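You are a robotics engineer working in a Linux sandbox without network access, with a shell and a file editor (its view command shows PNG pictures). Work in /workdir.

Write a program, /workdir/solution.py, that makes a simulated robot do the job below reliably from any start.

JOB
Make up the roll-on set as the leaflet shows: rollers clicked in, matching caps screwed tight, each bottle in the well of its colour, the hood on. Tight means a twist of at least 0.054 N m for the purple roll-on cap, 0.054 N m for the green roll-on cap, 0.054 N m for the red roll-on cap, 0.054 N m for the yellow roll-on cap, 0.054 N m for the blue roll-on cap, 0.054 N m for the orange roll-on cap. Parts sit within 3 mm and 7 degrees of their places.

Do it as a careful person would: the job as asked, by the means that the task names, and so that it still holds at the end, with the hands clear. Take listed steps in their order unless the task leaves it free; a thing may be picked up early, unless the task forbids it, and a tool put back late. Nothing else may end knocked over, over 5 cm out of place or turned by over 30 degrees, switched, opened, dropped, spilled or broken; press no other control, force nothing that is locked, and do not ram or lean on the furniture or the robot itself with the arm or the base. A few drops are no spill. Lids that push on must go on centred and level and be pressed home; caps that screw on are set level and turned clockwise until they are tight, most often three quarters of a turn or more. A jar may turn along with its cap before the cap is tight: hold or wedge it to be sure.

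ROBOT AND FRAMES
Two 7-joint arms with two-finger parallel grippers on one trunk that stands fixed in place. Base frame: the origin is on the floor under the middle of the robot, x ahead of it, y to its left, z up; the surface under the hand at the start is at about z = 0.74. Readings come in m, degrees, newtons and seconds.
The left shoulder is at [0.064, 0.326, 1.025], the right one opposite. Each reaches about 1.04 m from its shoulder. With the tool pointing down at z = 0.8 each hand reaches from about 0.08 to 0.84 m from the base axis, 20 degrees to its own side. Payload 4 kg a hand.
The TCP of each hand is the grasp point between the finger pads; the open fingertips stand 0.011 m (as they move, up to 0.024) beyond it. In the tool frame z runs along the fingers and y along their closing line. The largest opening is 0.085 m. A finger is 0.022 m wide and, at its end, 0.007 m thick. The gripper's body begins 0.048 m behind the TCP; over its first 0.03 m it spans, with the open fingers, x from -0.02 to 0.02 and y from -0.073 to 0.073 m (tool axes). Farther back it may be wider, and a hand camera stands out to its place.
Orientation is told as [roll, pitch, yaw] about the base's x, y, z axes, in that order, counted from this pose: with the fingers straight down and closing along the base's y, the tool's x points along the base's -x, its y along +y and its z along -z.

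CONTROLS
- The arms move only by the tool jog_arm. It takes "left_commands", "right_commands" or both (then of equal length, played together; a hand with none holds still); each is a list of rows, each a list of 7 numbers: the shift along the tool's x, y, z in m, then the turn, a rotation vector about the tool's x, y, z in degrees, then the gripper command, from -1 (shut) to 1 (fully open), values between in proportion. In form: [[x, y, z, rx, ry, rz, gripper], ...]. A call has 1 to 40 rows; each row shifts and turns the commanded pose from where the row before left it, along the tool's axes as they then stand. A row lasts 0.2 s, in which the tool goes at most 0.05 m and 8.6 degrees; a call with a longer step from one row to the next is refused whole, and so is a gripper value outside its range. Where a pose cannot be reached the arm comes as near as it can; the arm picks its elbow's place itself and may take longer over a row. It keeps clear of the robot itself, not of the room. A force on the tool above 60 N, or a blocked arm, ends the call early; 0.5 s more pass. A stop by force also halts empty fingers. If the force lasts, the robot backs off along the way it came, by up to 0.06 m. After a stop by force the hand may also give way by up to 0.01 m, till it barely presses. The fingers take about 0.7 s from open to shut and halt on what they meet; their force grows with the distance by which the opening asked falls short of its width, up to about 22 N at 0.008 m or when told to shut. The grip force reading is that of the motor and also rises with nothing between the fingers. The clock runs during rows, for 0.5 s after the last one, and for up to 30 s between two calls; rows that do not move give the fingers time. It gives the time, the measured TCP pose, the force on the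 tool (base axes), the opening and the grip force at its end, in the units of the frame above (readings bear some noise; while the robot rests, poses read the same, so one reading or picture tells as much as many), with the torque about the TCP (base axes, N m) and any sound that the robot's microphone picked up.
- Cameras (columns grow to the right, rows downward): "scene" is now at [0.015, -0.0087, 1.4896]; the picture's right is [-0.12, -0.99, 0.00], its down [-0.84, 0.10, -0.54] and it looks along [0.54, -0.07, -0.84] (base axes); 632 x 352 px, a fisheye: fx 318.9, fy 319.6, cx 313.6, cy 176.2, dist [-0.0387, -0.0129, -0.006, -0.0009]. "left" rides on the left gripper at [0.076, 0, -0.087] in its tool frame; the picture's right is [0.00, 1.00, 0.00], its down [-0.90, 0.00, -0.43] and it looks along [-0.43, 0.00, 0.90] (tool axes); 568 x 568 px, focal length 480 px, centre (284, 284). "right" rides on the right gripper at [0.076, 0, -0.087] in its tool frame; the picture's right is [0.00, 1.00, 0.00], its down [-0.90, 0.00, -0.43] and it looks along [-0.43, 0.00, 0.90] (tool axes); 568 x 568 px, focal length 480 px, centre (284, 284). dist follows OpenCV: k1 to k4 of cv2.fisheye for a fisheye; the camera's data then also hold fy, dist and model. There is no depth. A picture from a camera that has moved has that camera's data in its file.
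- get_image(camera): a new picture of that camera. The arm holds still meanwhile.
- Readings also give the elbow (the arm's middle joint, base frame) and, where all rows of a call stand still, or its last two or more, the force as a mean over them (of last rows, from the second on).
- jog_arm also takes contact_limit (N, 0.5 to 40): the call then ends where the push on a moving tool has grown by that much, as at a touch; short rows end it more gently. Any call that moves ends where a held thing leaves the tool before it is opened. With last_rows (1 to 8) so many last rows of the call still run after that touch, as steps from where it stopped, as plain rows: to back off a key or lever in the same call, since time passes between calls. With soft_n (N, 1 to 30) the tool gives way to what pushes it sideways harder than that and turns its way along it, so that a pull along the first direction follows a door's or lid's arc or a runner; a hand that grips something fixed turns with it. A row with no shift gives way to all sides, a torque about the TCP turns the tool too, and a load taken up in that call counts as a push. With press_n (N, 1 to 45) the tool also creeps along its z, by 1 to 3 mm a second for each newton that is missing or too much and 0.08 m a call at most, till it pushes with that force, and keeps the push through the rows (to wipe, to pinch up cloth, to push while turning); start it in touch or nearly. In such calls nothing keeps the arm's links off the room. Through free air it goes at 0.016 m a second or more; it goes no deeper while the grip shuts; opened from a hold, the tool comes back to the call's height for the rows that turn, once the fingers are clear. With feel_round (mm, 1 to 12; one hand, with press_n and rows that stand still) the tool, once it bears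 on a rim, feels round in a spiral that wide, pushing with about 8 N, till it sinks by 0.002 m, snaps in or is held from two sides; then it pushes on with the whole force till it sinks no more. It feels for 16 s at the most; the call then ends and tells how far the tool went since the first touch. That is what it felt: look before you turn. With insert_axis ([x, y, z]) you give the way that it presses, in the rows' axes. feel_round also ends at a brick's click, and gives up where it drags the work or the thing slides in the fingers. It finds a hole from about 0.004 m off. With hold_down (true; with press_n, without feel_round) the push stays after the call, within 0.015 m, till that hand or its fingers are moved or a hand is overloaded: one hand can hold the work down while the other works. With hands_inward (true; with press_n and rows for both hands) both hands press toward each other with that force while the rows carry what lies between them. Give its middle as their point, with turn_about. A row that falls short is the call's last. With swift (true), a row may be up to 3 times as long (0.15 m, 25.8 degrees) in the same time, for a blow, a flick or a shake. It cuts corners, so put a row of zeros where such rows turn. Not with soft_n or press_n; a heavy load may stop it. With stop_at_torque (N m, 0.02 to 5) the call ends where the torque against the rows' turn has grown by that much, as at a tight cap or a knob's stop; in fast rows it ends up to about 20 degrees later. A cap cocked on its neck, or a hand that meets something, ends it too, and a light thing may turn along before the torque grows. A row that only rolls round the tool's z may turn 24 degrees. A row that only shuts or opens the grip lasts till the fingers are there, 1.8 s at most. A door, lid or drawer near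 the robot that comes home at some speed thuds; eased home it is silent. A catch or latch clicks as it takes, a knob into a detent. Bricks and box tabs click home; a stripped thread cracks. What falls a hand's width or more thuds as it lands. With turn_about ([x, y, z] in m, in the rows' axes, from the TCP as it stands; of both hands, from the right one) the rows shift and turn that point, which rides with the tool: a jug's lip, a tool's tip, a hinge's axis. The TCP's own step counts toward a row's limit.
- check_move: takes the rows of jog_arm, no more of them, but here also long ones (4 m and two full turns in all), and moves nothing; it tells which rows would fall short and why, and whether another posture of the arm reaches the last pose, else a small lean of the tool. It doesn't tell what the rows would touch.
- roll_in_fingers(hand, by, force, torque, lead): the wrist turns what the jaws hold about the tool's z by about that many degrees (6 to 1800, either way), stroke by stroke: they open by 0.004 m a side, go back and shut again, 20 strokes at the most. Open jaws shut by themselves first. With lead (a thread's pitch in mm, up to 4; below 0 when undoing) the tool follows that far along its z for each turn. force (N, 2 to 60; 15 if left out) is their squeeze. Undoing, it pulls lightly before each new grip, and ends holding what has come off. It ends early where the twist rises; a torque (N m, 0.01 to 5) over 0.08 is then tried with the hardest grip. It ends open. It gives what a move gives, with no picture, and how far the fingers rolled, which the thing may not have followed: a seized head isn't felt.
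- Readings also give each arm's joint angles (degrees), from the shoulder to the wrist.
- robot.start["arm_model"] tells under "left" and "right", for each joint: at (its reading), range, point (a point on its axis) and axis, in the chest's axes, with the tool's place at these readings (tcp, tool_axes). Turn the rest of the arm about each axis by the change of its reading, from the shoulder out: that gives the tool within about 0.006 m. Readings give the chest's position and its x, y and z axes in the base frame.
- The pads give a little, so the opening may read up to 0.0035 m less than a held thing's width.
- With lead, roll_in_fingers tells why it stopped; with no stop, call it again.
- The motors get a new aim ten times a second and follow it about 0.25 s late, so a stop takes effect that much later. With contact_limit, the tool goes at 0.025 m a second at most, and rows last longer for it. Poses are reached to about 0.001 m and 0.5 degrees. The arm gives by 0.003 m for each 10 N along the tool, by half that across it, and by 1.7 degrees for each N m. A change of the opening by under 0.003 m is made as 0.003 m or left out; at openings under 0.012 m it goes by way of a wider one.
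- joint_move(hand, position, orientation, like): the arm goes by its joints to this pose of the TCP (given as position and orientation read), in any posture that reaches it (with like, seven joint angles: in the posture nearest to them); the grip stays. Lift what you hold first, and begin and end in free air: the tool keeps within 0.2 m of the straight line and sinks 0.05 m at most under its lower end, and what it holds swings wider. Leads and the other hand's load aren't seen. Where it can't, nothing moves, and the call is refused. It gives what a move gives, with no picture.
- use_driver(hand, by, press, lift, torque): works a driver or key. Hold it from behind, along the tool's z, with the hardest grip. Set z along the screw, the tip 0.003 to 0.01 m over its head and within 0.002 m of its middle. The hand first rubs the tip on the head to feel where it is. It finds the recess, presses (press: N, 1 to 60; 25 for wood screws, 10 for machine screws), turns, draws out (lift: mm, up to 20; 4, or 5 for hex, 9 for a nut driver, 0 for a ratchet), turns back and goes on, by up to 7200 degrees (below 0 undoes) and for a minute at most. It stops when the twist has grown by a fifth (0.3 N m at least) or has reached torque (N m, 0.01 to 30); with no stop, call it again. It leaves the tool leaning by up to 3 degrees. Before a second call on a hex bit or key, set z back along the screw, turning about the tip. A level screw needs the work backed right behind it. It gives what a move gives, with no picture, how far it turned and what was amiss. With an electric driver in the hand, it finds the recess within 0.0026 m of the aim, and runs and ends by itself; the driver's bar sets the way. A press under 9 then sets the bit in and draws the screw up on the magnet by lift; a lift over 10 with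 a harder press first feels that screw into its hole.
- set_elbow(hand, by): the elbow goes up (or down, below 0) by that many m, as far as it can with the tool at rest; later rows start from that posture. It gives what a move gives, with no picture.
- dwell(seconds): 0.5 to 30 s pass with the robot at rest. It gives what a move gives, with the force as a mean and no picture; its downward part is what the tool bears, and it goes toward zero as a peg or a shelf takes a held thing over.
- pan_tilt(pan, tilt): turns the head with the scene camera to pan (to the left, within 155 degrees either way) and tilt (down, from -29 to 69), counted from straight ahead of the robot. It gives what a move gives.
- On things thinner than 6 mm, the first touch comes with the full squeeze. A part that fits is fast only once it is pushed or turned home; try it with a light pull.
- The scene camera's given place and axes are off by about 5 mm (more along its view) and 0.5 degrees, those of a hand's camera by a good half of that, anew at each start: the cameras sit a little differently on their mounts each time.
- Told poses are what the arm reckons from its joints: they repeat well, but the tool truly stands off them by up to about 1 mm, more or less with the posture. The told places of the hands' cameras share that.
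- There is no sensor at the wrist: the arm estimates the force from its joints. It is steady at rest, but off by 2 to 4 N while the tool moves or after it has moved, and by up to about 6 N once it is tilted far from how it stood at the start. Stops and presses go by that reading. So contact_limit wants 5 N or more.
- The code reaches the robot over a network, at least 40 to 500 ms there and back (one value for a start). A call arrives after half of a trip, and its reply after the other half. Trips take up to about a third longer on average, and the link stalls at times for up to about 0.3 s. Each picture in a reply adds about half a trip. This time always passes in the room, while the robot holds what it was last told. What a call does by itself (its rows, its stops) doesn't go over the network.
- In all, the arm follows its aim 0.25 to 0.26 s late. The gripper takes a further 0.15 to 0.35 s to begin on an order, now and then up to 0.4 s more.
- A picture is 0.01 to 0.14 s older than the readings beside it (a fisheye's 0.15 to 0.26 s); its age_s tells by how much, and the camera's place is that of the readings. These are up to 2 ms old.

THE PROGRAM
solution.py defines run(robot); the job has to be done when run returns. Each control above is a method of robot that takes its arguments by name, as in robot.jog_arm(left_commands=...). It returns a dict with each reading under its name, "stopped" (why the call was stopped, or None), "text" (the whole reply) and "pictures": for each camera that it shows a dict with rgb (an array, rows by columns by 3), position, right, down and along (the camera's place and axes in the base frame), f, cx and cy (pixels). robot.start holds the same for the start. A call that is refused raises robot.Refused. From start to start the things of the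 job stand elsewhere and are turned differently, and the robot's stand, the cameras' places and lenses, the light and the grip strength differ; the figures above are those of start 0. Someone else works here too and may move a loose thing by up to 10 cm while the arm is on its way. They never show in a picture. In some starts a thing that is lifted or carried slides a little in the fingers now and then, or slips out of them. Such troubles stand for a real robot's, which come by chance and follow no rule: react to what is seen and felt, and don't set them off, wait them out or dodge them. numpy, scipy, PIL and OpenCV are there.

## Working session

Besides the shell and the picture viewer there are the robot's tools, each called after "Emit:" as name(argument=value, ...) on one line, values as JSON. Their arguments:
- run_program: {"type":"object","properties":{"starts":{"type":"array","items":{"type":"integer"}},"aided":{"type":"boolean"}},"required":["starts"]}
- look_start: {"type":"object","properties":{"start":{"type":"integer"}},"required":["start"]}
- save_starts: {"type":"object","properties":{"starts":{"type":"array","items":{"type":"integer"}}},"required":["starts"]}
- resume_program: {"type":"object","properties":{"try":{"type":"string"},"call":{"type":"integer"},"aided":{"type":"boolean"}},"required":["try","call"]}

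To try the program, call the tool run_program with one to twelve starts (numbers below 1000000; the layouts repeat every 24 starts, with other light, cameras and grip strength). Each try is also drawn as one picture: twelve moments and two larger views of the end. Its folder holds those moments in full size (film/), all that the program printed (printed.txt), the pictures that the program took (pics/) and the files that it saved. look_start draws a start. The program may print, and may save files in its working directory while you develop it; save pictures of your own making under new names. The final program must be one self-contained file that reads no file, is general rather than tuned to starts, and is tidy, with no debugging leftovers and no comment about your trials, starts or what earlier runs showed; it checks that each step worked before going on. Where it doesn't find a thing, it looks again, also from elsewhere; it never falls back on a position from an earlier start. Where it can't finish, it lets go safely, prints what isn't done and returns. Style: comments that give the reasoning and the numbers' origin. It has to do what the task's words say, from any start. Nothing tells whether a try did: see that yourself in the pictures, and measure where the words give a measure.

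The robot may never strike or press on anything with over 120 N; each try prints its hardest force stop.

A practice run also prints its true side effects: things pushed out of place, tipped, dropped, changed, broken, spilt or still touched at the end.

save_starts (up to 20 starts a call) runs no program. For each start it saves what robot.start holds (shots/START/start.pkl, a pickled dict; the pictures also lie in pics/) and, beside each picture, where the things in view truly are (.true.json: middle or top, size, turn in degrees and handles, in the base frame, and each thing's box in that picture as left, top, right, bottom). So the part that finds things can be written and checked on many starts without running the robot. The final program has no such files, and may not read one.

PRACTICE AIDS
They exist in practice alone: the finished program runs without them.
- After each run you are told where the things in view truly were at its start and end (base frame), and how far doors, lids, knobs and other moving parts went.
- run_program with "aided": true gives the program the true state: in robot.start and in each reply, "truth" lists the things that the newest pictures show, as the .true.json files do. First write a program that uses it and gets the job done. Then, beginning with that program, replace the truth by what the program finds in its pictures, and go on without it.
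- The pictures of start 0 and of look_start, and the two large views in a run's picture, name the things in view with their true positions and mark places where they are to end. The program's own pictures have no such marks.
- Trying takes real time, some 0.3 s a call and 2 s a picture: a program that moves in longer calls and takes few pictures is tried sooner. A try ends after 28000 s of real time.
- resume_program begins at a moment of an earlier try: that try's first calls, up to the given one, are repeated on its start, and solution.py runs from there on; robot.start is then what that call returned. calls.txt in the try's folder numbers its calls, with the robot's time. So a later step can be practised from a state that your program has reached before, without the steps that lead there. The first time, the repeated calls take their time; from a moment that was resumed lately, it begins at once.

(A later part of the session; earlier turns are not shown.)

```bash
cd /workdir; sed -n 290,540p src/60_job.py; cat tools/fake.py
```

```text
        found = sighting.refine(pose, 0.006, 2.0 * whole, 0.0005)
        if sighting.contrast(found) < SEEN * 0.6:
            raise Trouble("the set is not where it was")
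        motion = Pose([*found.p[:2], pose.p[2]], found.R) @ pose.inverse()
        self.room.move_set(motion)
        return motion

    def aim_ahead(self, plan):
        """The block and the hood hide the plinth's ends from the hand that holds them, so it looks beforehand."""
        plinth = self.need("plinth")
        self.alone(plan.arm)
        tool = plan.goal @ as_held(plan.thing, plan.grip.pose()).inverse()
        hover = Pose([*plinth.pose.p[:2], TABLE + 0.11], tool.R)
        plan.goal = self.align_set(plan.arm, hover, SHAPES["plinth"], "walnut", plinth.pose, self.besides(plinth)) @ plan.goal

    def aim(self, arm, goal, colour):
        """Looks at the place that the load goes to; gives the goal as it is seen now."""
        room, kind = self.room, arm.load.kind
        tool = goal @ arm.grasp.inverse() + UP * FITS[kind][0]
        if kind == "bottle":
            return self.align_set(arm, tool, WELL, "dark", goal, [t for t in room.all("bottle") if t.fitted]) @ goal
        if kind in ROUND:
            return self.align_set(arm, tool, NECK, "dark", room.fitted("bottle", colour).pose, room.all("roller", colour)) @ goal
        plinth = room.one("plinth")
        views = arm.view_pair(tool, plinth.pose.apply(plinth.points()), goal.R[:, 1], 0.12)
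        if Sighting(views, SHAPES["plinth"], "walnut", self.besides(plinth)).contrast(plinth.pose) < SEEN * 0.6:
            raise Trouble("the set is not where it was")
        return goal

    def lower(self, arm, goal):
        """Sets the load down till it touches. Where that is too high, it is tried again a little to each side."""
        entry, gap = FITS[arm.load.kind]
        tool = goal @ arm.grasp.inverse()
        along, across = self.need("plinth").pose.R.T[:2] * 0.0012
        for count, offset in enumerate((0 * across, across, -across, along, -along, 0 * across)):
            # A block that stops half way may have one end on the rim, unless it stops so wherever it is tried.
            allowed = gap / 2 if arm.load.kind == "block" and count < 5 else gap
            arm.creep(tool + offset + UP * (entry + 0.003))
            # The force reading is rough, so a touch counts only if it comes twice.
            for _ in range(2):
                arm.jog(tool + offset + -0.004 * UP, step=0.002, contact_limit=6)
                if arm.pose.p[2] - tool.p[2] < allowed:
                    return
            arm.shift(UP * 0.008, step=0.004)
        arm.jog(tool + UP * (entry + 0.012), step=0.01)
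        raise Trouble(f"the {arm.load} does not go in")

    def set_in(self, arm, goal, colour):
        thing, snaps = arm.load, self.link.snaps
        arm.step_over(goal @ arm.grasp.inverse() + UP * (FITS[thing.kind][0] + 0.012))
        if thing.kind == "cap":
            # Held upright, a cap shows the camera its top in full light: that settles which end is up.
            lead = open_end_lead([arm.look(at_load=True)], Thing("cap", SLIDING @ arm.grasp))
            if lead < -0.3:
                self.put_down(arm, arm.taken_at)
                return self.weigh_ends(thing, -thing.lead - 2)
        self.lower(arm, goal)
        self.let_go(arm)
        thing.pose, thing.colour, thing.fitted = goal, colour, True
        thing.fast = thing.kind == "roller" and self.link.snaps > snaps

    def plan_fit(self, things, goals, skip):
        """The easiest way to bring one of the things to its place, if need be by way of a roomy spot."""
        best = Plan()
        for thing in things:
            if best.cost > DETOUR:
                best = min(best, plan_move(self.arms, thing, goals, skip, self.shake))
        for thing in things:
            if best.cost > AWKWARD:
                aside = self.plan_aside(thing)
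                if aside.cost < best.cost:
                    place, thing.pose = thing.pose, aside.goal
                    aside.cost += DETOUR + plan_move(self.arms, thing, goals, skip, self.shake).cost
                    thing.pose = place
                    best = min(best, aside)
        return best

    def fit(self, kind, colour):
        """Brings one part to its place, or first does what that needs: a closer look, or making room."""
        room, seat = self.room, self.seat(kind, colour)
        goals = [seat, seat @ standing(0, 0, 0, 180)] if kind == "hood" else [seat]
        below = [thing for thing in room.things if thing.fitted and (thing.colour == colour or kind in BOXES)]
        things = [thing for thing in room.all(kind) if not thing.fitted and thing.colour in (None, colour)]
        if not things:
            raise Trouble(f"the {Thing(kind, None, colour)} is nowhere to be seen")
        if things[0].lead < 0.1 and (kind == "block" or kind == "cap" and things[0].lies):
            self.orient(self.arms[int(things[0].middle[1] < 0)], things[0])
        plan = self.plan_fit(things, goals, below)
        if kind != "hood" and self.make_room(plan.cost, lambda: self.plan_fit(things, goals, below).cost, things):
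            return
        if plan.cost == math.inf:
            raise Trouble(f"no hand can bring the {things[0]} to its place")
        if plan.aside:
            return self.put_aside(plan)
        if kind in BOXES:
            self.aim_ahead(plan)
        if self.pick_up(plan):
            self.set_in(plan.arm, self.aim(plan.arm, plan.goal, colour), colour)

    # ------------------------------------------------------------ making parts fast

    def level_pose(self, arm, point, tilt, opening, skip):
        """The best pose for a level hand that has a point 7 mm behind its fingertips, where the fingers are thin
        enough to go between the bottles. Room is made for it if need be."""
        poses = [Pose(point - level_way(heading) * 0.017, tool_axes(heading, tilt)) for heading in range(-90, 91, 5)]

        def costs():
            return [ending_cost(arm, pose, opening, skip) for pose in poses]

        self.make_room(min(costs()), lambda: min(costs()))
        if min(costs()) == math.inf:
            raise Trouble(f"the {arm.name} hand does not get at the set")
        return poses[np.argmin(costs())]

    def press(self, kind, colour):
        """Presses a roller's ball with the side of the shut fingers. It snaps in at about 19 N."""
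        roller = self.room.fitted(kind, colour)
        skip = [roller, self.room.fitted("bottle", colour)]
        arm = min(self.arms, key=lambda arm: np.linalg.norm(arm.pose.p - roller.pose.p))
        pose = self.level_pose(arm, roller.pose.p + UP * (ROUND[kind][2] + 0.011), 90, 0.0, skip)
        self.alone(arm)
        arm.travel(pose + UP * 0.02)
        arm.shut()
        arm.creep(pose + UP * 0.005)
        snaps = self.link.snaps
        for force in (24, 34):
            arm.jog(pose + -0.035 * UP, step=0.0015, contact_limit=force)
            arm.jog(pose + UP * 0.005, step=0.005)
            if self.link.snaps > snaps:
                roller.fast = True
                break
        arm.shift(UP * 0.02)
        if not roller.fast:
            raise Trouble(f"the {roller} did not snap in")

    def turning_plan(self, bottle):
        """The arm that turns a bottle's cap, its pose, and how the bottle is moved for that.
        A hand that points straight down does not reach a far set. The other hand then lifts the bottle
        by 1 mm a degree and leans it toward the robot, about the middle of what stays in the well."""
        for lean in range(0, 13, 2):
            pivot = Pose(bottle.pose.p + UP * (WELL_DEPTH - lean / 1000) / 2, self.need("plinth").pose.R)
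            motion = (pivot + UP * lean / 1000) @ Pose([0, 0, 0], turn("x", lean)) @ pivot.inverse()
            choices = []
            for arm, heading in itertools.product(self.arms, range(0, 360, 15)):
                pose = motion @ Pose(bottle.pose.p + UP * (CAP_REST + 0.0375), tool_axes(heading))
                joints, stretch = arm.chain.posture(pose), arm.chain.stretch(pose + UP * 0.03)
                if joints is not None and stretch < arm.chain.reach - 0.006:
                    choices.append((arm.chain.strain(joints) + (joints[6] / 40) ** 2 + stretch * 50, arm, pose))
            if choices:
                return *min(choices, key=lambda choice: choice[0])[1:], lean, motion
        raise Trouble(f"no hand gets above the {bottle}")

    def tighten(self, kind, colour):
        """One hand holds the bottle from the front while the other turns the cap from above."""
        room = self.room
        bottle, cap = room.fitted("bottle", colour), room.fitted(kind, colour)
        turner, _, lean, _ = self.turning_plan(bottle)
        holder = self.arms[turner is self.arms[0]]
        skip = [thing for thing in room.things if thing.fitted and thing.colour == colour] + [room.one("block")]
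        # At this height the pads are 3 mm above the block and 4 mm under the tight cap.
        hold = self.level_pose(holder, bottle.pose.p + UP * (0.037 + lean * 0.0004), 82 - lean, 0.027, skip)
        self.alone(holder)
        holder.open(0.027)
        hold = self.align_set(holder, hold, SHAPES[kind], colour, cap.pose) @ hold
        holder.step_over(hold + -0.06 * hold.R[:, 2])
        holder.feel_along(hold, hold.R[:, 2], 0.04)
        holder.shut()
        if abs(holder.width - GRIPS["bottle"][0]) > 0.003:
            raise Trouble(f"the fingers did not get the {bottle}")
        _, above, _, motion = self.turning_plan(bottle)
        if lean:
            holder.jog(motion @ hold, step=0.002)
        turner.open(0.028)
        above = self.align_set(turner, above, SHAPES[kind], colour, motion @ cap.pose) @ above
        turner.step_over(above + -0.03 * above.R[:, 2])
        turner.feel_along(above, above.R[:, 2], 0.025)
        # The first stop may be a catch in the thread; a second one at once shows that the cap is tight.
        stops = 0
        for _ in range(6):
            reply = self.link.call("roll_in_fingers", hand=turner.name, by=360, force=15, torque=TIGHT, lead=THREAD_PITCH)
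            stops = stops + 1 if "torque" in (reply["stopped"] or "") else 0
            if stops == 2:
                break
        turner.order = turner.width
        turner.jog(turner.chain.within_reach(turner.pose + -0.04 * above.R[:, 2]), step=0.01)
        if lean:
            holder.jog(hold, step=0.002)
        self.let_go(holder)
        if stops < 2:
            raise Trouble(f"the {cap} does not come tight")
        cap.pose, cap.fast = cap.pose + -CAP_TRAVEL * UP, True

    # ------------------------------------------------------------ the order of work

    def open_steps(self):
        """What is still to do, in the leaflet's order."""
        row = sorted(COLOURS, key=lambda colour: self.wells.get(colour, 0))
        steps = [("fit", "block", None)] + [("fit", "bottle", colour) for colour in row]
        steps += [(action, "roller", colour) for colour in row for action in ("fit", "press")]
        steps += [(action, "cap", colour) for action in ("fit", "tighten") for colour in row]
        steps += [("fit", "hood", None)]
        parts = [self.room.fitted(kind, colour) for _, kind, colour in steps]
        return [step for step, part in zip(steps, parts) if not (part and (step[0] == "fit" or part.fast))]

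    def back_off(self):
        """Puts what a hand holds back where it came from, and draws both hands out of the work."""
        for arm in sorted(self.arms, key=lambda arm: -arm.pose.p[2]):
            try:
                if arm.load:
                    self.put_down(arm, arm.taken_at)
                elif arm.pose.p[2] < TABLE + 0.13:
                    self.let_go(arm)
                arm.park()
            except Trouble as trouble:
                print(trouble)

    def work(self):
        tries, failures, surveyed = collections.Counter(), collections.Counter(), False
        while self.open_steps():
            step = action, kind, colour = self.open_steps()[0]
            tries[step] += 1
            if failures[step] > 5 or tries[step] > 16:
                break
            self.shake = 2.0 * failures[step]
            try:
                if surveyed:
                    getattr(self, action)(kind, colour)
                else:
                    self.survey()
                surveyed = True
            except Trouble as trouble:
                print(f"{trouble}; looking again")
                failures[step] += 1
                surveyed = False
                self.back_off()
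        self.back_off()
        for action, kind, colour in self.open_steps():
            print(f"not done: {action} the {Thing(kind, None, colour)}")


def run(robot):
    Job(robot).work()
"""Kinematic dry run of the whole job: fake.py LAYOUT[:SEED] ..."""
exec(open('/workdir/tools/off.py').read())
import copy,traceback
def base_room(k):
    f='/tmp/room%d.pkl'%k
    if not os.path.exists(f):
        V,T,A=tagged('015_start%d'%k); job=Job(FakeRobot(readlog('015_start%d'%k)[0][2])); job.take_stock(V[:14]); r=job.room
        for t in r.things:
            if t.kind in BOXES: t.pose=tpose(T,{'block':'well block'}.get(t.kind,t.kind))
        pickle.dump(([(t.kind,t.colour,t.pose.p,t.pose.R) for t in r.things],r.foreign,r.table,readlog('015_start%d'%k)[0][2]),open(f,'wb'))
    return pickle.load(open(f,'rb'))
def scatter(room,rng):
    loose=[t for t in room.things if t.kind!='plinth']; pl=room.one('plinth'); room.things=[]
    def place(t,make,gap):
        for _ in range(3000):
            t.pose=make(); pts=t.pose.apply(t.points() if t.kind in ROUND else box_points(BOXES[t.kind],0.012))
            if room.clearance(pts)>gap and room.on_table(pts+[-0.03,0,0]): room.things.append(t); return
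        raise SystemExit('no place for %s'%t)
    U=rng.uniform
    place(pl,lambda: standing(U(0.59,0.75),U(-0.18,0.08),TABLE,U(-102,-78)),0.025)
    for t in sorted(loose,key=lambda t:t.kind not in BOXES):
        if t.kind=='hood':
            back=rng.random()<0.7
            place(t,lambda: standing(*(pl.pose.p[:2]+[U(0.08,0.13),U(-0.06,0.06)] if back and rng.random()<0.99 else (U(0.38,0.8),U(-0.3,0.3))),TABLE,U(-105,-75)),0.02)
        elif t.kind=='block': place(t,lambda: standing(U(0.37,0.62),U(-0.2,0.2),TABLE,U(-180,180)),0.02)
        elif t.kind=='bottle': place(t,lambda: standing(U(0.37,0.85),U(-0.15,0.4),TABLE),0.03)
        elif t.kind=='roller': place(t,lambda: lying(U(0.37,0.8),U(-0.45,0.1),TABLE+0.00665,U(-180,180)),0.022)
        else: place(t,lambda: lying(U(0.36,0.78),U(-0.42,0.42),TABLE+0.0098,U(-180,180)),0.022)
class Sim:
    class Refused(Exception): pass
    def __init__(s,start): s.start=start; s.r={k:copy.deepcopy(v) for k,v in start.items() if k!='pictures'}; s.n=0; s.least=(1,''); s.gap=(1,''); s.warn=collections.Counter(); s.top=0; s.width=None
    def put(s,arm,pose,j):
        s.r=dict(s.r); s.r[arm.name+'_position']=pose.p; s.r[arm.name+'_orientation']=angles_from_axes(pose.R); s.r[arm.name+'_joint angles']=j
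    def reply(s,stopped=None,text=''): s.n+=1; return dict(s.r,stopped=stopped,text=text)
    def limbs(s,arm,j,pose):
        e,w,t,a=arm.chain.forward(j); return np.vstack([np.linspace(arm.chain.shoulder,e[0],6),np.linspace(e[0],w[0],8)]),pose.apply(hand_points(round(float(s.r[arm.name+'_width']),3)))
    def check(s,arm,j,pose):
        o=s.job.arms[arm.name=='left']; a,h=s.limbs(arm,j,pose); b,g=s.limbs(o,o.joints,o.pose)
        D=lambda x,y: np.linalg.norm(x[:,None]-y[None],axis=2).min()
        d=min(D(a,b)-0.11,D(a,g[::4])-0.055,D(h[::4],b)-0.055)
        if d<0.15: d=min(d,D(h[::2],g[::2]))
        if d<s.gap[0]: s.gap=(d,s.step)
        if arm.load: s.top=max(s.top,pose.p[2])
    def joint_move(s,hand,position,orientation,like):
        arm=s.job.arms[hand=='right']; pose=Pose(position,axes_from_angles(orientation)); j0=arm.joints
        for j in np.linspace(j0,like,5)[1:]:
            e,w,t,a=arm.chain.forward(j); s.check(arm,j,Pose(t[0],a[0]))
        s.put(arm,pose,np.array(like)); return s.reply()
    def jog_arm(s,left_commands=None,right_commands=None,contact_limit=None):
        arm=s.job.arms[left_commands is None]; rows=left_commands or right_commands; pose=p0=arm.pose; j=arm.joints; text=''
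        for row in rows:
            pose=pose@Pose(row[:3],Rotation.from_rotvec(row[3:6],degrees=True).as_matrix())
        if contact_limit and contact_limit>20: pose=p0+-0.006*UP; text='heard: snap'
        if contact_limit==6: pose=pose+0.003*UP
        if np.linalg.norm(pose.p-p0.p)>1e-5:
            k=arm.chain.posture(pose,j)
            if k is None: s.warn['unreach '+s.step+' '+sys._getframe(4).f_code.co_name]+=1
            elif abs(k-j).max()>75: s.warn['jump '+s.step+' '+sys._getframe(4).f_code.co_name]+=1; j=k
            else: j=k
            s.check(arm,j,pose)
        s.put(arm,pose,j); w=(rows[-1][6]+1)/2*0.085
        s.r[arm.name+'_width']=w if w>0 else (s.width or 0.0) if s.r[arm.name+'_width']>0.0215 else s.r[arm.name+'_width'] if arm.load or s.step.startswith('tighten') else 0.0
        if w==0 and arm.load: s.r[arm.name+'_width']=arm.held_width
        return s.reply(None,text)
    def roll_in_fingers(s,**k): return s.reply('torque')
class Dry(Job):
    def survey(s):
        s.sim.step='survey'; s.sweep(); s.need('plinth').fitted=True
    def locate(s,thing,views): thing.lead=1.0 if thing.kind=='cap' else thing.lead
    def pick_up(s,plan):
        s.sim.width=plan.grip.width; s.moves.append(str(plan.thing)[:9]+'>' if plan.aside else ''); s.worst=max(s.worst,(round(plan.cost,1),s.sim.step)); return Job.pick_up(s,plan)
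    def align_set(s,arm,tool,shape,cue,pose,others=()): return Job.align_set(s,arm,tool,shape,cue,pose,others)
    def fit(s,k,c): s.sim.step='fit %s %s'%(k,c); Job.fit(s,k,c)
    def press(s,k,c): s.sim.step='press '+c; s.sim.width=0; Job.press(s,k,c)
    def tighten(s,k,c): s.sim.step='tighten '+c; s.sim.width=0.02; Job.tighten(s,k,c)
class Sighting:
    def __init__(s,*a): pass
    def refine(s,pose,*a): return pose
    def contrast(s,p): return 1.0
Arm.look=lambda s,at_load=False: 1
Arm.feel_table=lambda s: TABLE
open_end_lead=lambda v,c: 1.0
def read_block(v,b): return dict(zip(COLOURS,WELL_STEPS))
_print=print; SAID=[]
def print(*a): SAID.append('%s: %s'%(SIM.step,a[0].replace('; looking again','')))
def dry(arg):
    global SIM
    k,seed=(list(map(int,arg.split(':')))+[0])[:2]; things,foreign,table,start=ROOMS[k]
    SIM=Sim(start); job=SIM.job=Dry(SIM); job.sim=SIM; job.moves=[]; job.worst=(0,''); room=job.room; room.foreign,room.table=foreign,table; SAID.clear()
    room.things+=[Thing(kind,Pose(p,R),c) for kind,c,p,R in things]
    for kind,c in [(a,b) for a in ('bottle','cap') for b in COLOURS if not room.one(a,b)]+[('roller',None)]*(6-len(room.all('roller'))):
        t=Thing(kind,standing(0,0,TABLE),c); t.pose=Job.free_places(job,t)[0]; room.things.append(t)
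    pl=room.one('plinth')
    if pl.pose.R[1,0]>0: pl.pose=pl.pose@standing(0,0,0,180)
    if seed: scatter(room,np.random.default_rng(seed*100+k))
    t0=time.process_time(); job.first={str(t):t.middle for t in room.things}
    try: job.work()
    except Exception: _print(traceback.format_exc()[-600:])
    _print(arg,'set(%.2f,%.2f)'%tuple(pl.pose.p[:2]),'OK' if not job.open_steps() else 'FAIL','%.0fs'%(time.process_time()-t0),SIM.n,'aside:',''.join(job.moves),'worst',float(job.worst[0]),job.worst[1],'| arms %.3f %s'%SIM.gap,dict(list(SIM.warn.items())[:3]) or '',list(dict.fromkeys(x for x in SAID if 'not done' not in x))[:3] or '',flush=True)
    return job
ROOMS={k:pickle.load(open('/tmp/room%d.pkl'%k,'rb')) for k in range(12) if os.path.exists('/tmp/room%d.pkl'%k)}
if __name__=='__main__':
    for a in sys.argv[1:]: dry(a)
```

```bash
cd /workdir; cat src/30_vision.py
```

```text
# ---------------------------------------------------------------- pictures

# Log green/red and log blue/red of each colour, less those of the table's wood.
HUES = {"purple": (-0.18, 0.72), "green": (0.83, 0.54), "red": (-0.89, -0.66), "yellow": (0.0, -1.06),
        "blue": (0.6, 1.46), "orange": (-0.44, -1.06), "white": (0.14, 0.37)}


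class Camera:
    """A hand camera: its lens, its place on the hand, and how it sees the table's wood."""

    def __init__(self, mount, picture):
        self.mount = mount
        self.focal = picture["f"]
        # The told centre counts from a pixel's corner, OpenCV from its middle.
        self.centre = np.array([picture["cx"], picture["cy"]]) - 0.5
        self.size = picture["rgb"].shape[:2]
        self.wood = None

    def project(self, tool, points):
        seen = (tool @ self.mount).inverse().apply(points)
        return seen[..., :2] / np.maximum(seen[..., 2:], 0.01) * self.focal + self.centre

    def covered(self, tool, solids, rim):
        """The pixels that convex solids cover, and a rim around them."""
        mask = np.zeros(self.size, np.uint8)
        for points in solids:
            pixels = np.clip(self.project(tool, points), -5000, 5000)
            cv2.fillConvexPoly(mask, cv2.convexHull(np.round(pixels).astype(np.int32)), 1)
        return cv2.dilate(mask, np.ones((2 * rim + 1, 2 * rim + 1), np.uint8)) > 0

    def blind(self, opening, load=None):
        """The pixels behind the fingers and what they hold. The rim of 10 covers an uncalibrated mount."""
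        solids = [lattice(*box, 1.0) for box in finger_boxes(opening)]
        return self.covered(Pose([0, 0, 0]), solids + ([] if load is None else [load]), 10)


def sample(image, pixels):
    """The image's values at the pixels; NaN outside it."""
    flat = pixels.reshape(-1, 2).astype(np.float32)
    count = len(flat)
    flat = np.resize(flat, (count // 1000 + 1, 1000, 2)) if count else np.zeros((1, 1, 2), np.float32)
    values = cv2.remap(image, flat[..., 0], flat[..., 1], cv2.INTER_LINEAR,
                       borderMode=cv2.BORDER_CONSTANT, borderValue=(np.nan,) * 4)
    return values.reshape(-1, *image.shape[2:])[:count].reshape(pixels.shape[:-1] + image.shape[2:])


def ramp(values, zero, one):
    return np.clip((values - zero) / (one - zero), 0, 1)


def mean_of(values, axis=None, empty=np.nan):
    """The mean of the values that are not NaN."""
    count = np.isfinite(values).sum(axis)
    return np.where(count > 0, np.nansum(values, axis) / np.maximum(count, 1), empty)


class View:
    """A picture as logarithms of brightness, green/red and blue/red, each less that of the table's wood.
    That takes out the light's strength and colour, and a shadow changes the first of them alone."""

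    def __init__(self, rgb, camera, tool, opening, load=None):
        self.camera, self.tool = camera, tool
        smooth = cv2.GaussianBlur(rgb.astype(np.float32), (0, 0), 0.8) + 6
        log = np.log(smooth)
        self.tone = np.dstack([np.log(smooth.mean(2)), log[..., 1] - log[..., 0], log[..., 2] - log[..., 0]])
        self.tone[camera.blind(opening, load)] = np.nan
        self.cues = {}

    @property
    def eye(self):
        return (self.tool @ self.camera.mount).p

    def project(self, points):
        return self.camera.project(self.tool, points)

    def cue(self, name):
        if name not in self.cues:
            self.cues[name] = self.work_out(name).astype(np.float32)
        return self.cues[name]

    def at(self, name, points):
        return sample(self.cue(name), self.project(points))

    def work_out(self, name):
        """An image that is about 1 on things of one kind, 0 on wood and NaN where nothing can be told."""
        bright, green, blue = np.moveaxis(self.tone - self.camera.wood, 2, 0)
        if name == "bare":
            return ramp(np.hypot(green * 2, blue), 0.24, 0.2) * ramp(bright, -1.3, -1.2)
        if name == "black":
            return ramp(np.hypot(green - HUES["white"][0], blue - HUES["white"][1]), 0.2, 0.15) * ramp(bright, -0.15, -0.2)
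        # The hood's top greys the wood by about 0.3; paper is at 0.41 or more.
        tint = cv2.GaussianBlur(blue + green, (0, 0), 1.0)
        if name == "tint":
            return np.clip(tint / 0.3, -0.2, 1.0)
        if name == "glazed":
            return ramp(tint, 0.1, 0.22) * ramp(tint, 0.42, 0.36)
        if name in HUES:
            hue = np.array(HUES[name])
            along = (green * hue[0] + blue * hue[1]) / (hue @ hue)
            aside = (green * hue[1] - blue * hue[0]) / np.linalg.norm(hue)
            like = np.clip(along, 0, 1) * np.exp(-(aside / (0.06 + 0.17 * np.hypot(green, blue))) ** 2)
            # White lies on the way from wood to blue, and differs from the black holders by brightness.
            return like * ramp(along, 2.2, 1.6) * ramp(bright, -0.5, -0.2) if name == "white" else like
        # Brightness is counted from the lighter wood nearby, since the arms cast wide, soft shadows.
        small = cv2.resize(np.nan_to_num(np.minimum(bright, 0.3)), None, fx=0.125, fy=0.125)
        around = cv2.GaussianBlur(ndimage.percentile_filter(small, 65, 21), (0, 0), 4)
        dark = cv2.resize(around, bright.shape[::-1]) - bright
        if name == "dark":
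            return dark
        if name == "solid":
            return np.maximum(ramp(np.hypot(green * 2, blue), 0.12, 0.42), ramp(dark, 0.2, 0.7))
        if name == "walnut":
            # The plinth is 0.5 darker and 0.1 redder than the table; its recess's walls are to count no more.
            return (ramp(dark, 0.0, 0.6) + ramp(cv2.GaussianBlur(green, (0, 0), 0.8), 0.0, -0.12)) / 2
        if name == "dark wood":
            return ramp(dark, 0.0, 0.6) * ramp(np.hypot(green * 2, blue), 0.48, 0.36)
        raise KeyError(name)


def learn_wood(views):
    """The middle of the work area is mostly bare wood in any layout."""
    patch = lattice((0.36, 0.72), (-0.45, 0.3), (TABLE, TABLE), 0.006)
    for camera in {view.camera for view in views}:
        tones = np.vstack([sample(v.tone, v.project(patch)) for v in views if v.camera is camera])
        camera.wood = np.nanmedian(tones, 0)


# ---------------------------------------------------------------- outlines

# Each shape is a list of convex solids in the thing's own axes.
SHAPES = {
    "bottle": [lathe((0, 9.3), (1, 10), (48.5, 10), (51, 8.6), (52.5, 6.7)), lathe((52, 6.5), (62, 6.5))],
    "roller": [lathe((0, 6.65), (8, 6.65), (9.5, 5.2)), lathe((-7, 3.6), (-6, 4.4), (0, 4.4))],
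    "cap": [lathe((0, 9.8), (24.3, 9.8), (25, 9.1))],
    "block": [ring(WELL_RADIUS, BLOCK[2]) + [x, 0, 0] for x in WELL_STEPS],
    "plinth": [box_points((PLINTH[0] - 0.001, PLINTH[1] - 0.0007, PLINTH[2] - 0.0005))],
    "hood": [box_points((HOOD[0], HOOD[1], 0.0)) + UP * HOOD[2]],
}
WELL = [ring(WELL_RADIUS, WELL_DEPTH)]
NECK = [lathe((47.5, 10), (48.5, 10), (51, 8.6), (52.5, 6.7)), SHAPES["bottle"][1]]
CUES = {"bottle": "solid", "roller": "white", "block": "dark", "plinth": "walnut", "hood": "tint"}


def outline(view, shape, pose):
    """Points on the shape's outline (own axes), every 3 pixels, and the outward normals in the picture."""
    hulls = []
    for solid in shape:
        pixels = view.project(pose.apply(solid)).astype(np.float32)
        order = cv2.convexHull(pixels, returnPoints=False, clockwise=False)[:, 0]
        hulls.append((pixels[order], solid[order]))
    points, normals = [], []
    for pixels, corners in hulls:
        sides = np.roll(pixels, -1, 0) - pixels
        lengths = np.linalg.norm(sides, axis=1) + 1e-9
        starts = np.r_[0, np.cumsum(lengths)]
        ticks = np.arange(0, starts[-1], max(3, starts[-1] / 400))
        side = np.searchsorted(starts, ticks, "right") - 1
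        share = ((ticks - starts[side]) / lengths[side])[:, None]
        normal = np.c_[sides[side, 1], -sides[side, 0]] / lengths[side, None]
        outside = pixels[side] + share * sides[side] + normal
        keep = np.ones(len(ticks), bool)
        for other, _ in hulls:
            if other is not pixels:
                edge = np.roll(other, -1, 0) - other
                facing = np.c_[edge[:, 1], -edge[:, 0]] / (np.linalg.norm(edge, axis=1)[:, None] + 1e-9)
                keep &= (outside @ facing.T - (other * facing).sum(1)).max(1) > 1
        points.append((corners[side] + share * (np.roll(corners, -1, 0) - corners)[side])[keep])
        normals.append(normal[keep])
    return np.vstack(points), np.vstack(normals)


def uncovered(view, cue, things):
    """The cue, less what the things cover. The hood covers nothing."""
    solids = [thing.pose.apply(thing.points()) for thing in things if thing.kind != "hood"]
    return np.where(view.camera.covered(view.tool, solids, 3), np.float32(np.nan), view.cue(cue))


class Sighting:
    """One shape, sought by one cue in several views. What other things cover is left out."""

    def __init__(self, views, shape, cue, others=()):
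        self.shape = shape
        corners = np.vstack(shape)
        self.middle = (corners.min(0) + corners.max(0)) / 2
        self.long_axis = np.ptp(corners, axis=0).argmax()
        self.layers = [(view, uncovered(view, cue, others)) for view in views]

    def profiles(self, pose, offsets):
        """The cue across the outline, at these offsets (pixels, outward)."""
        for view, image in self.layers:
            points, normals = outline(view, self.shape, pose)
            pixels = view.project(pose.apply(points))
            yield view, points, normals, pixels, sample(image, pixels[:, None] + normals[:, None] * offsets[:, None])

    def contrast(self, pose):
        """How much stronger the cue is just inside the outline than just outside.
        It counts for less where few points are seen, or where only a part of the shape's length fits."""
        found = np.vstack([np.zeros((0, 2))] + [
            np.c_[points[:, self.long_axis], values[:, 0] - values[:, 1]]
            for _, points, _, _, values in self.profiles(pose, np.array([-2.5, 2.5]))])
        along, steps = found[np.isfinite(found[:, 1])].T
        if not len(steps):
            return 0.0
        sixth = np.digitize(along, np.linspace(along.min(), along.max(), 7)[1:-1])
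        means = ndimage.mean(steps, sixth, np.unique(sixth))
        return float((means.mean() - means.std() / 2) * len(steps) / (len(steps) + 10))

    def moved(self, pose, shift, spin):
        pivot, R = pose.apply(self.middle), turn("z", spin)
        return Pose(pivot + shift + R @ (pose.p - pivot), R @ pose.R)

    def settle(self, pose, shift, spin):
        """The best of all poses within a level shift and a spin. The root keeps a few strong edges from winning."""
        spans = np.diag([shift, shift, spin])
        trials = lattice((-1, 1), (-1, 1), (-1, 1), 0.17)
        offsets = np.arange(-40, 40.1, 0.5)
        votes = -1e-6 * abs(trials).sum(1)
        for view, points, normals, pixels, values in self.profiles(pose, offsets):
            fall = np.sqrt(np.fmax(0, -ndimage.gaussian_filter1d(values, 2.4, axis=1, order=1, truncate=2)))
            motion = [((view.project(self.moved(pose, [x, y, 0], a).apply(points)) - pixels) * normals).sum(1)
                      for x, y, a in spans]
            index = np.clip(np.rint((trials @ motion - offsets[0]) * 2), 0, len(offsets) - 1).astype(int)
            votes += fall[np.arange(len(points)), index].sum(1)
        x, y, a = trials[votes.argmax()] @ spans
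        return self.moved(pose, [x, y, 0], a)

    def edges(self, pose, reach):
        """For each outline point, the steepest fall of the cue within reach (pixels)."""
        offsets = np.arange(-reach - 1.5, reach + 1.51, 0.25)
        found = []
        for view, points, normals, pixels, values in self.profiles(pose, offsets):
            seen = np.isfinite(values).all(1)
            if seen.sum() >= 8:
                fall = -ndimage.gaussian_filter1d(values[seen], 3, axis=1, order=1, mode="nearest")[:, 6:-6]
                # A view's points share their errors, so together they count as 50 at the most.
                weight = ramp(fall.max(1), 0, max(np.percentile(fall.max(1), 70), 1e-6)) * min(1, 50 / seen.sum())
                targets = pixels[seen] + normals[seen] * offsets[6:-6][fall.argmax(1)][:, None]
                found.append((view, points[seen], normals[seen], targets, weight))
        return found

    def solve(self, place, spread, reaches):
        """The parameters, all zero at first, for which place() puts the outline on the edges.
        Spread is how far each may be off. One more parameter takes up the edge's shift by blur."""
        spread = np.r_[spread, 0.5]
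        x = np.zeros(len(spread))
        for reach in reaches:
            edges = self.edges(place((x * spread)[:-1]), reach)
            if not edges:
                break

            def misfit(trial):
                pose = place((trial * spread)[:-1])
                return trial[-1] * spread[-1] + np.concatenate([
                    ((view.project(pose.apply(points)) - targets) * normals).sum(1)
                    for view, points, normals, targets, _ in edges])

            errors = misfit(x)
            slopes = np.array([misfit(x + 0.01 * way) - errors for way in np.eye(len(x))]) / 0.01
            step = np.zeros(len(x))
            for _ in range(6):
                weights = np.concatenate([edge[4] for edge in edges]) / (1 + ((errors + step @ slopes) * 3 / reach) ** 2)
                step = -np.linalg.solve(slopes * weights @ slopes.T + np.eye(len(x)), slopes * weights @ errors + x)
            x += step
        return (x * spread)[:-1]

    def refine(self, pose, shift=0.006, spin=3.0, rise=0.0):
        """The pose, shifted and turned on the table to fit; its height may change by about rise."""
        pose = self.settle(pose, shift, spin)
        x = self.solve(lambda x: self.moved(pose, x[:3], x[3]), [0.003, 0.003, rise, spin], (4, 3, 2, 2))
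        return self.moved(pose, x[:3], x[3])


def calibrate(camera, views, block):
    """Corrects the camera's place on the hand, which is told about 3 mm and 0.3 degrees wrong,
    so that views from all sides agree on the block's wells. Gives the block's pose."""
    sighting = Sighting(views, SHAPES["block"], "dark")
    told = camera.mount

    def place(x):
        camera.mount = told @ Pose(x[3:6], Rotation.from_rotvec(x[6:], degrees=True).as_matrix())
        return sighting.moved(block, [x[0], x[1], 0], x[2])

    return place(sighting.solve(place, [0.005, 0.005, 2.0, 0.002, 0.002, 0.004, 0.2, 0.2, 0.1], (16, 10, 6, 3, 2, 2)))


# ---------------------------------------------------------------- finding things

class Map:
    """A grid over a part of the table, on which the views are laid together."""

    def __init__(self, area, cell):
        self.cell = cell
        self.xs, self.ys = (np.arange(low, high, cell) for low, high in area)
        self.points = np.stack(np.meshgrid(self.xs, self.ys, [0.0], indexing="ij"), -1)[:, :, 0]

    def lay(self, view, image, height):
        """The view's image as it falls on a level plane at this height."""
        seen, camera = (view.tool @ view.camera.mount).inverse(), view.camera
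        lens = np.array([[camera.focal, 0, camera.centre[0]], [0, camera.focal, camera.centre[1]], UP])
        plane = np.c_[seen.R[:, 1] * self.cell, seen.R[:, 0] * self.cell, seen.apply(self.points[0, 0] + UP * height)]
        return cv2.warpPerspective(image, lens @ plane, (len(self.ys), len(self.xs)),
                                   flags=cv2.INTER_LINEAR | cv2.WARP_INVERSE_MAP, borderValue=np.nan)

    def layers(self, views, cue, height, others=()):
        return np.array([self.lay(view, uncovered(view, cue, others), height) for view in views])

    def offsets(self, radius):
        ticks = np.arange(-round(radius / self.cell), round(radius / self.cell) + 1) * self.cell
        return np.meshgrid(ticks, ticks, indexing="ij")

    @staticmethod
    def stand_out(image, inner, outer):
        """The mean under one template less that under another, where enough of both is seen."""
        means = []
        for template in (inner, outer):
            kernel = template.astype(np.float32) / template.sum()
            seen = cv2.filter2D(np.isfinite(image).astype(np.float32), -1, kernel, borderType=cv2.BORDER_CONSTANT)
            total = cv2.filter2D(np.nan_to_num(image).astype(np.float32), -1, kernel, borderType=cv2.BORDER_CONSTANT)
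            means.append(np.where(seen > (0.6 if template is inner else 0.25), total / np.maximum(seen, 0.1), np.nan))
        return means[0] - means[1]

    def peaks(self, score, apart, least, count):
        score = np.nan_to_num(score)
        tops = np.argwhere((score == ndimage.maximum_filter(score, round(2 * apart / self.cell))) & (score > least))
        return sorted(map(tuple, tops), key=lambda cell: -score[cell])[:count]

    def spots(self, views, cue, height, radius, gap, others):
        """Places where the cue fills a disc but not the ring at the gap's distance around it."""
        away = np.hypot(*self.offsets(gap + 0.004))
        disc, rim = away <= radius, (away >= gap) & (away <= gap + 0.004)
        score = self.stand_out(mean_of(self.layers(views, cue, height, others), 0), disc, rim)
        return [self.points[cell] for cell in self.peaks(score, 0.012, 0.15, 30)]


def facing(views, point, count=3):
    """The views that show a point, the nearest first."""
    seen = [view for view in views if np.isfinite(sample(view.tone, view.project(point + ring(0.012, 0, 6)))).all()]
    return sorted(seen, key=lambda view: np.linalg.norm(view.eye - point))[:count]


def find_box(views, kind, others):
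    """Matches for the plinth, the block or the hood, each with its score."""
    length, width, height = BOXES[kind]
    grid = Map(AREA, VOXEL)
    cue = {"plinth": "dark wood", "block": "dark", "hood": "glazed"}[kind]
    image = mean_of(grid.layers(views, cue, TABLE + height, others), 0)
    table = table_cells(views)
    image[~table] = np.nan
    dx, dy = grid.offsets(length / 2 + 0.02)
    yaws, scores = np.arange(-180, 0, 3.0), []
    for yaw in yaws:
        c, s, _ = level_way(yaw)
        u, v = abs(dx * c + dy * s) - length / 2, abs(dy * c - dx * s) - width / 2
        inner = (u < 0) & (v < 0)
        rim = (u < 0.012) & (v < 0.012) & ~inner
        if kind == "plinth":
            # Its edge alone is still seen when the block is in it.
            inner &= (u > -0.01) | (v > -0.01)
        if kind == "block":
            to_well = np.hypot(abs(u[..., None] + length / 2 - WELL_STEPS[3:]).min(-1), v + width / 2)
            score = grid.stand_out(image, to_well < WELL_RADIUS - 0.002, inner & (to_well > WELL_RADIUS + 0.001))
        else:
            score = grid.stand_out(image, inner, rim) + grid.stand_out(image, inner & (u > -0.02), rim & (v < 0))
        scores.append(np.nan_to_num(score) * table)
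    scores = np.array(scores)
    found = []
    for cell in grid.peaks(scores.max(0), 0.02, 0.3, 4):
        sighting = Sighting(facing(views, grid.points[cell] + UP * (TABLE + height), 4), SHAPES[kind], CUES[kind], others)
        pose = standing(*grid.points[cell][:2], TABLE, yaws[scores[(slice(None),) + cell].argmax()])
        pose = sighting.refine(sighting.settle(pose, 0.01, 4.0), 0.004, 1.5)
        found.append((Thing(kind, pose), (sighting.contrast(pose) + scores.max(0)[cell]) / 2))
    return found


def resting_poses(kind, point):
    """The ways in which a round part can rest with its middle over a point: on its side, and upright."""
    radius, low, high = ROUND[kind]
    middle = (low + high) / 2
    poses = [lying(*(point - level_way(h) * middle)[:2], TABLE + radius, h) for h in range(0, 360, 20)]
    return poses, standing(*point[:2], TABLE - low)


def label_colour(views, bottle):
    """The colour of a bottle's two coloured bands, and how fully the views show it there."""
    votes, total = np.zeros(len(COLOURS)), 1.0
    normals = ring(1.0, 0, 24) @ bottle.pose.R.T
    for view, height in itertools.product(views, (0.008, 0.011, 0.014, 0.038, 0.041, 0.044)):
        points = bottle.pose.apply(ring(ROUND["bottle"][0], height, 24))
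        sight = view.eye - points
        frontal = np.maximum(0, (sight * normals).sum(1) / np.linalg.norm(sight, axis=1) - 0.2)
        shown = np.array([view.at(colour, points) for colour in COLOURS])
        votes += np.nansum(shown * frontal, 1)
        total += frontal[np.isfinite(shown[0])].sum()
    return COLOURS[votes.argmax()], votes.max() / total


def read_block(views, block):
    """Turns the block's pose so that its labels are on its -y side, and gives each colour's well along its x."""
    poses = [block.pose, block.pose @ Pose([0, 0, 0], turn("z", 180))]
    votes = np.zeros((2, len(COLOURS), len(WELL_STEPS)))
    label = lattice((-0.007, 0.007), (-BLOCK[1] / 2, -BLOCK[1] / 2), (0.017, 0.023), 0.003)
    for (side, pose), view in itertools.product(enumerate(poses), views):
        sight = view.eye - pose.apply(label[0])
        frontal = max(0, -sight @ pose.R[:, 1] / np.linalg.norm(sight) - 0.15)
        points = pose.apply(label + np.outer(WELL_STEPS, [1, 0, 0])[:, None])
        votes[side] += [mean_of(view.at(colour, points), 1, 0.0) * frontal for colour in COLOURS]
    side = votes.max(2).min(1).argmax()
    wells = votes[side].argmax(1)
    if len(set(wells)) < len(COLOURS) or votes[side].max(1).min() < 0.03:
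        raise Trouble("the block's labels cannot be read")
    block.pose = poses[side]
    return dict(zip(COLOURS, WELL_STEPS[wells]))


def open_end_lead(views, cap):
    """Above zero if the cap's pose has its ends right; a close, slanting view adds up to about 0.5.
    An open end is darker in its middle than on its rim, and far darker than the cap's side."""
    lead, radius = 0.0, ROUND["cap"][0]
    for view, (height, outward) in itertools.product(views, ((0.0, -1), (ROUND["cap"][2], 1))):
        sight = cap.pose.inverse().apply(view.eye) - UP * height
        frontal = outward * sight[2] / np.linalg.norm(sight) - 0.25
        side = [level_way(heading_of(sight) + a) * radius + UP * (height - outward * 0.006) for a in range(-50, 51, 10)]
        middle, rim, side = (np.percentile(view.at("dark", cap.pose.apply(np.array(points))), share) for points, share
                             in ((ring(0.0035, height), 75), (ring(0.0082, height), 40), (side, 50)))
        # This sum is 0.6 at the most for a closed end, and 1 at the least for an open one.
        hollow = middle - rim + (middle - side) / 2
        if frontal > 0 and np.isfinite(hollow):
            lead -= outward * frontal * np.clip(hollow - 0.8, -0.3, 0.3) / np.linalg.norm(sight)
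    return lead


def turned_over(thing):
    """The thing's pose with its two ends exchanged."""
    return thing.pose @ Pose(UP * sum(ROUND[thing.kind][1:]), turn("x", 180))


def sight_of(views, thing, others):
    cue = thing.colour if thing.kind == "cap" else CUES[thing.kind]
    return Sighting(views, SHAPES[thing.kind], cue, [other for other in others if other is not thing])


def rest_on_table(views, thing, others):
    """Tries every way in which a round part can rest about where it is; gives the best one's contrast."""
    sighting = sight_of(views, thing, others)
    for _ in range(2):
        sides, upright = resting_poses(thing.kind, thing.middle)
        poses = sorted(sides, key=sighting.contrast)[-3:] + [upright]
        poses = [sighting.settle(pose, 0.005, 12.0) for pose in poses]
        # From above, a short part on its end looks much like one on its side, which is far more likely.
        odds = [1, 1, 1, 1 if thing.kind == "bottle" else 0.8]
        thing.pose = poses[np.argmax([sighting.contrast(pose) * odd for pose, odd in zip(poses, odds)])]
        if sighting.contrast(thing.pose) < 0.12:
            return 0.0
    thing.pose = sighting.refine(thing.pose, 0.002, 12.0)
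    if thing.kind == "cap" and open_end_lead(views, thing) < 0:
        thing.pose = turned_over(thing)
    return sighting.contrast(thing.pose)


def find_round(views, kind, colour, others, count):
    """Matches for a bottle, a roller or one colour's cap, each with its score."""
    grid = Map(AREA, 0.002)
    radius, low, high = ROUND[kind]
    small = [other for other in others if other.kind in ROUND]
    searches = [(radius, radius * 0.75, (high - low) * 0.6, count + 4)]
    if kind == "bottle":
        searches.append((0.05, 0.007, 0.018, count + 8))
    found = []
    for height, disc, gap, most in searches:
        spots = grid.spots(views, colour if kind == "cap" else CUES[kind], TABLE + height, disc, gap, small)
        spots = [spot + UP * (TABLE + radius) for spot in spots]
        for spot in [spot for spot in spots if all(other.distance(spot[None])[0] > 0.002 for other in others)][:most]:
            thing = Thing(kind, Pose(spot), colour)
            near = facing(views, spot, 4)
            score = rest_on_table(near, thing, others)
            if score > 0:
                # Parts of the set lie free, unlike glints on the other kits and drawings on the leaflets.
                around = ring(0.022, TABLE) + [*thing.middle[:2], 0]
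                bare = [sample(uncovered(view, "bare", others + [thing]), view.project(around)) for view in near]
                score *= 0.4 + 0.6 * mean_of(np.array(bare), empty=0.0)
                if kind == "bottle":
                    thing.colour, shown = label_colour(facing(views, thing.middle, 9), thing)
                    score *= ramp(shown, 0.03, 0.15)
                found.append((thing, score))
    return found


def table_cells(views):
    """Which cells of the room's map lie on the table: its bare wood, and all that is behind that."""
    grid = Map(AREA, VOXEL)
    bare = ndimage.binary_opening(mean_of(grid.layers(views, "bare", TABLE), 0, 0.0) > 0.6, iterations=2)
    labels, _ = ndimage.label(bare)
    cells = np.argwhere(labels == np.bincount(labels[bare]).argmax())[:, ::-1]
    table = np.zeros(bare.shape, np.uint8)
    cv2.fillConvexPoly(table, cv2.convexHull(np.r_[cells, cells + [0, len(grid.xs)]].astype(np.int32)), 1)
    return table > 0


def foreign_heights(views, things):
    """How high anything but the set's parts may stand on each cell: a ray that ends on bare wood met nothing."""
    grid = Map(AREA, VOXEL)
    parts = [thing.pose.apply(thing.points()) for thing in things]
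    free = [np.where(view.camera.covered(view.tool, parts, 6), np.float32(1), view.cue("bare")) for view in views]
    free = [cv2.erode(np.nan_to_num(image), np.ones((5, 5), np.uint8)) for image in free]
    filled = ndimage.binary_erosion(table_cells(views), iterations=2, border_value=1)
    levels = []
    for height in np.arange(0.5, 30) * VOXEL:
        for view, image in zip(views, free):
            filled = filled & ~(grid.lay(view, image, TABLE + height) > 0.5)
        levels.append(filled)
    seen = ndimage.binary_erosion(np.isfinite(grid.layers(views, "bare", TABLE)).any(0), iterations=2)
    heights = np.sum(levels, 0) * VOXEL * seen
    # Rays pass a wide, flat thing too steeply to show that it is flat. The black roller holder is one.
    black = ndimage.binary_opening(mean_of(grid.layers(views, "black", TABLE + 0.014), 0, 0.0) > 0.6, iterations=2)
    holder = ndimage.binary_dilation(ndimage.binary_fill_holes(black), iterations=3)
    heights[holder] = np.minimum(heights[holder], 0.015)
    # What reaches the map's far edge is a leaflet: 0.27 m high, leaning back from its foot by 20 degrees.
    # Gaps are closed where it shows drawings of wood, and where the hood hides its foot.
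    paper = ndimage.grey_opening(levels[0] & ~holder, (3, 15), mode="nearest")
    labels, _ = ndimage.label(ndimage.grey_closing(paper, (11, 1), mode="nearest"))
    leaflets = np.isin(labels, labels[-1]) & (labels > 0)
    leaflets = ndimage.grey_closing(leaflets, (1, round(0.3 / VOXEL)), mode="nearest")
    depth = np.cumsum(np.maximum.accumulate(leaflets, 0), 0) * VOXEL
    return np.where(depth > 0, np.minimum(0.01 + depth / math.tan(math.radians(20)), 0.27), heights)
```

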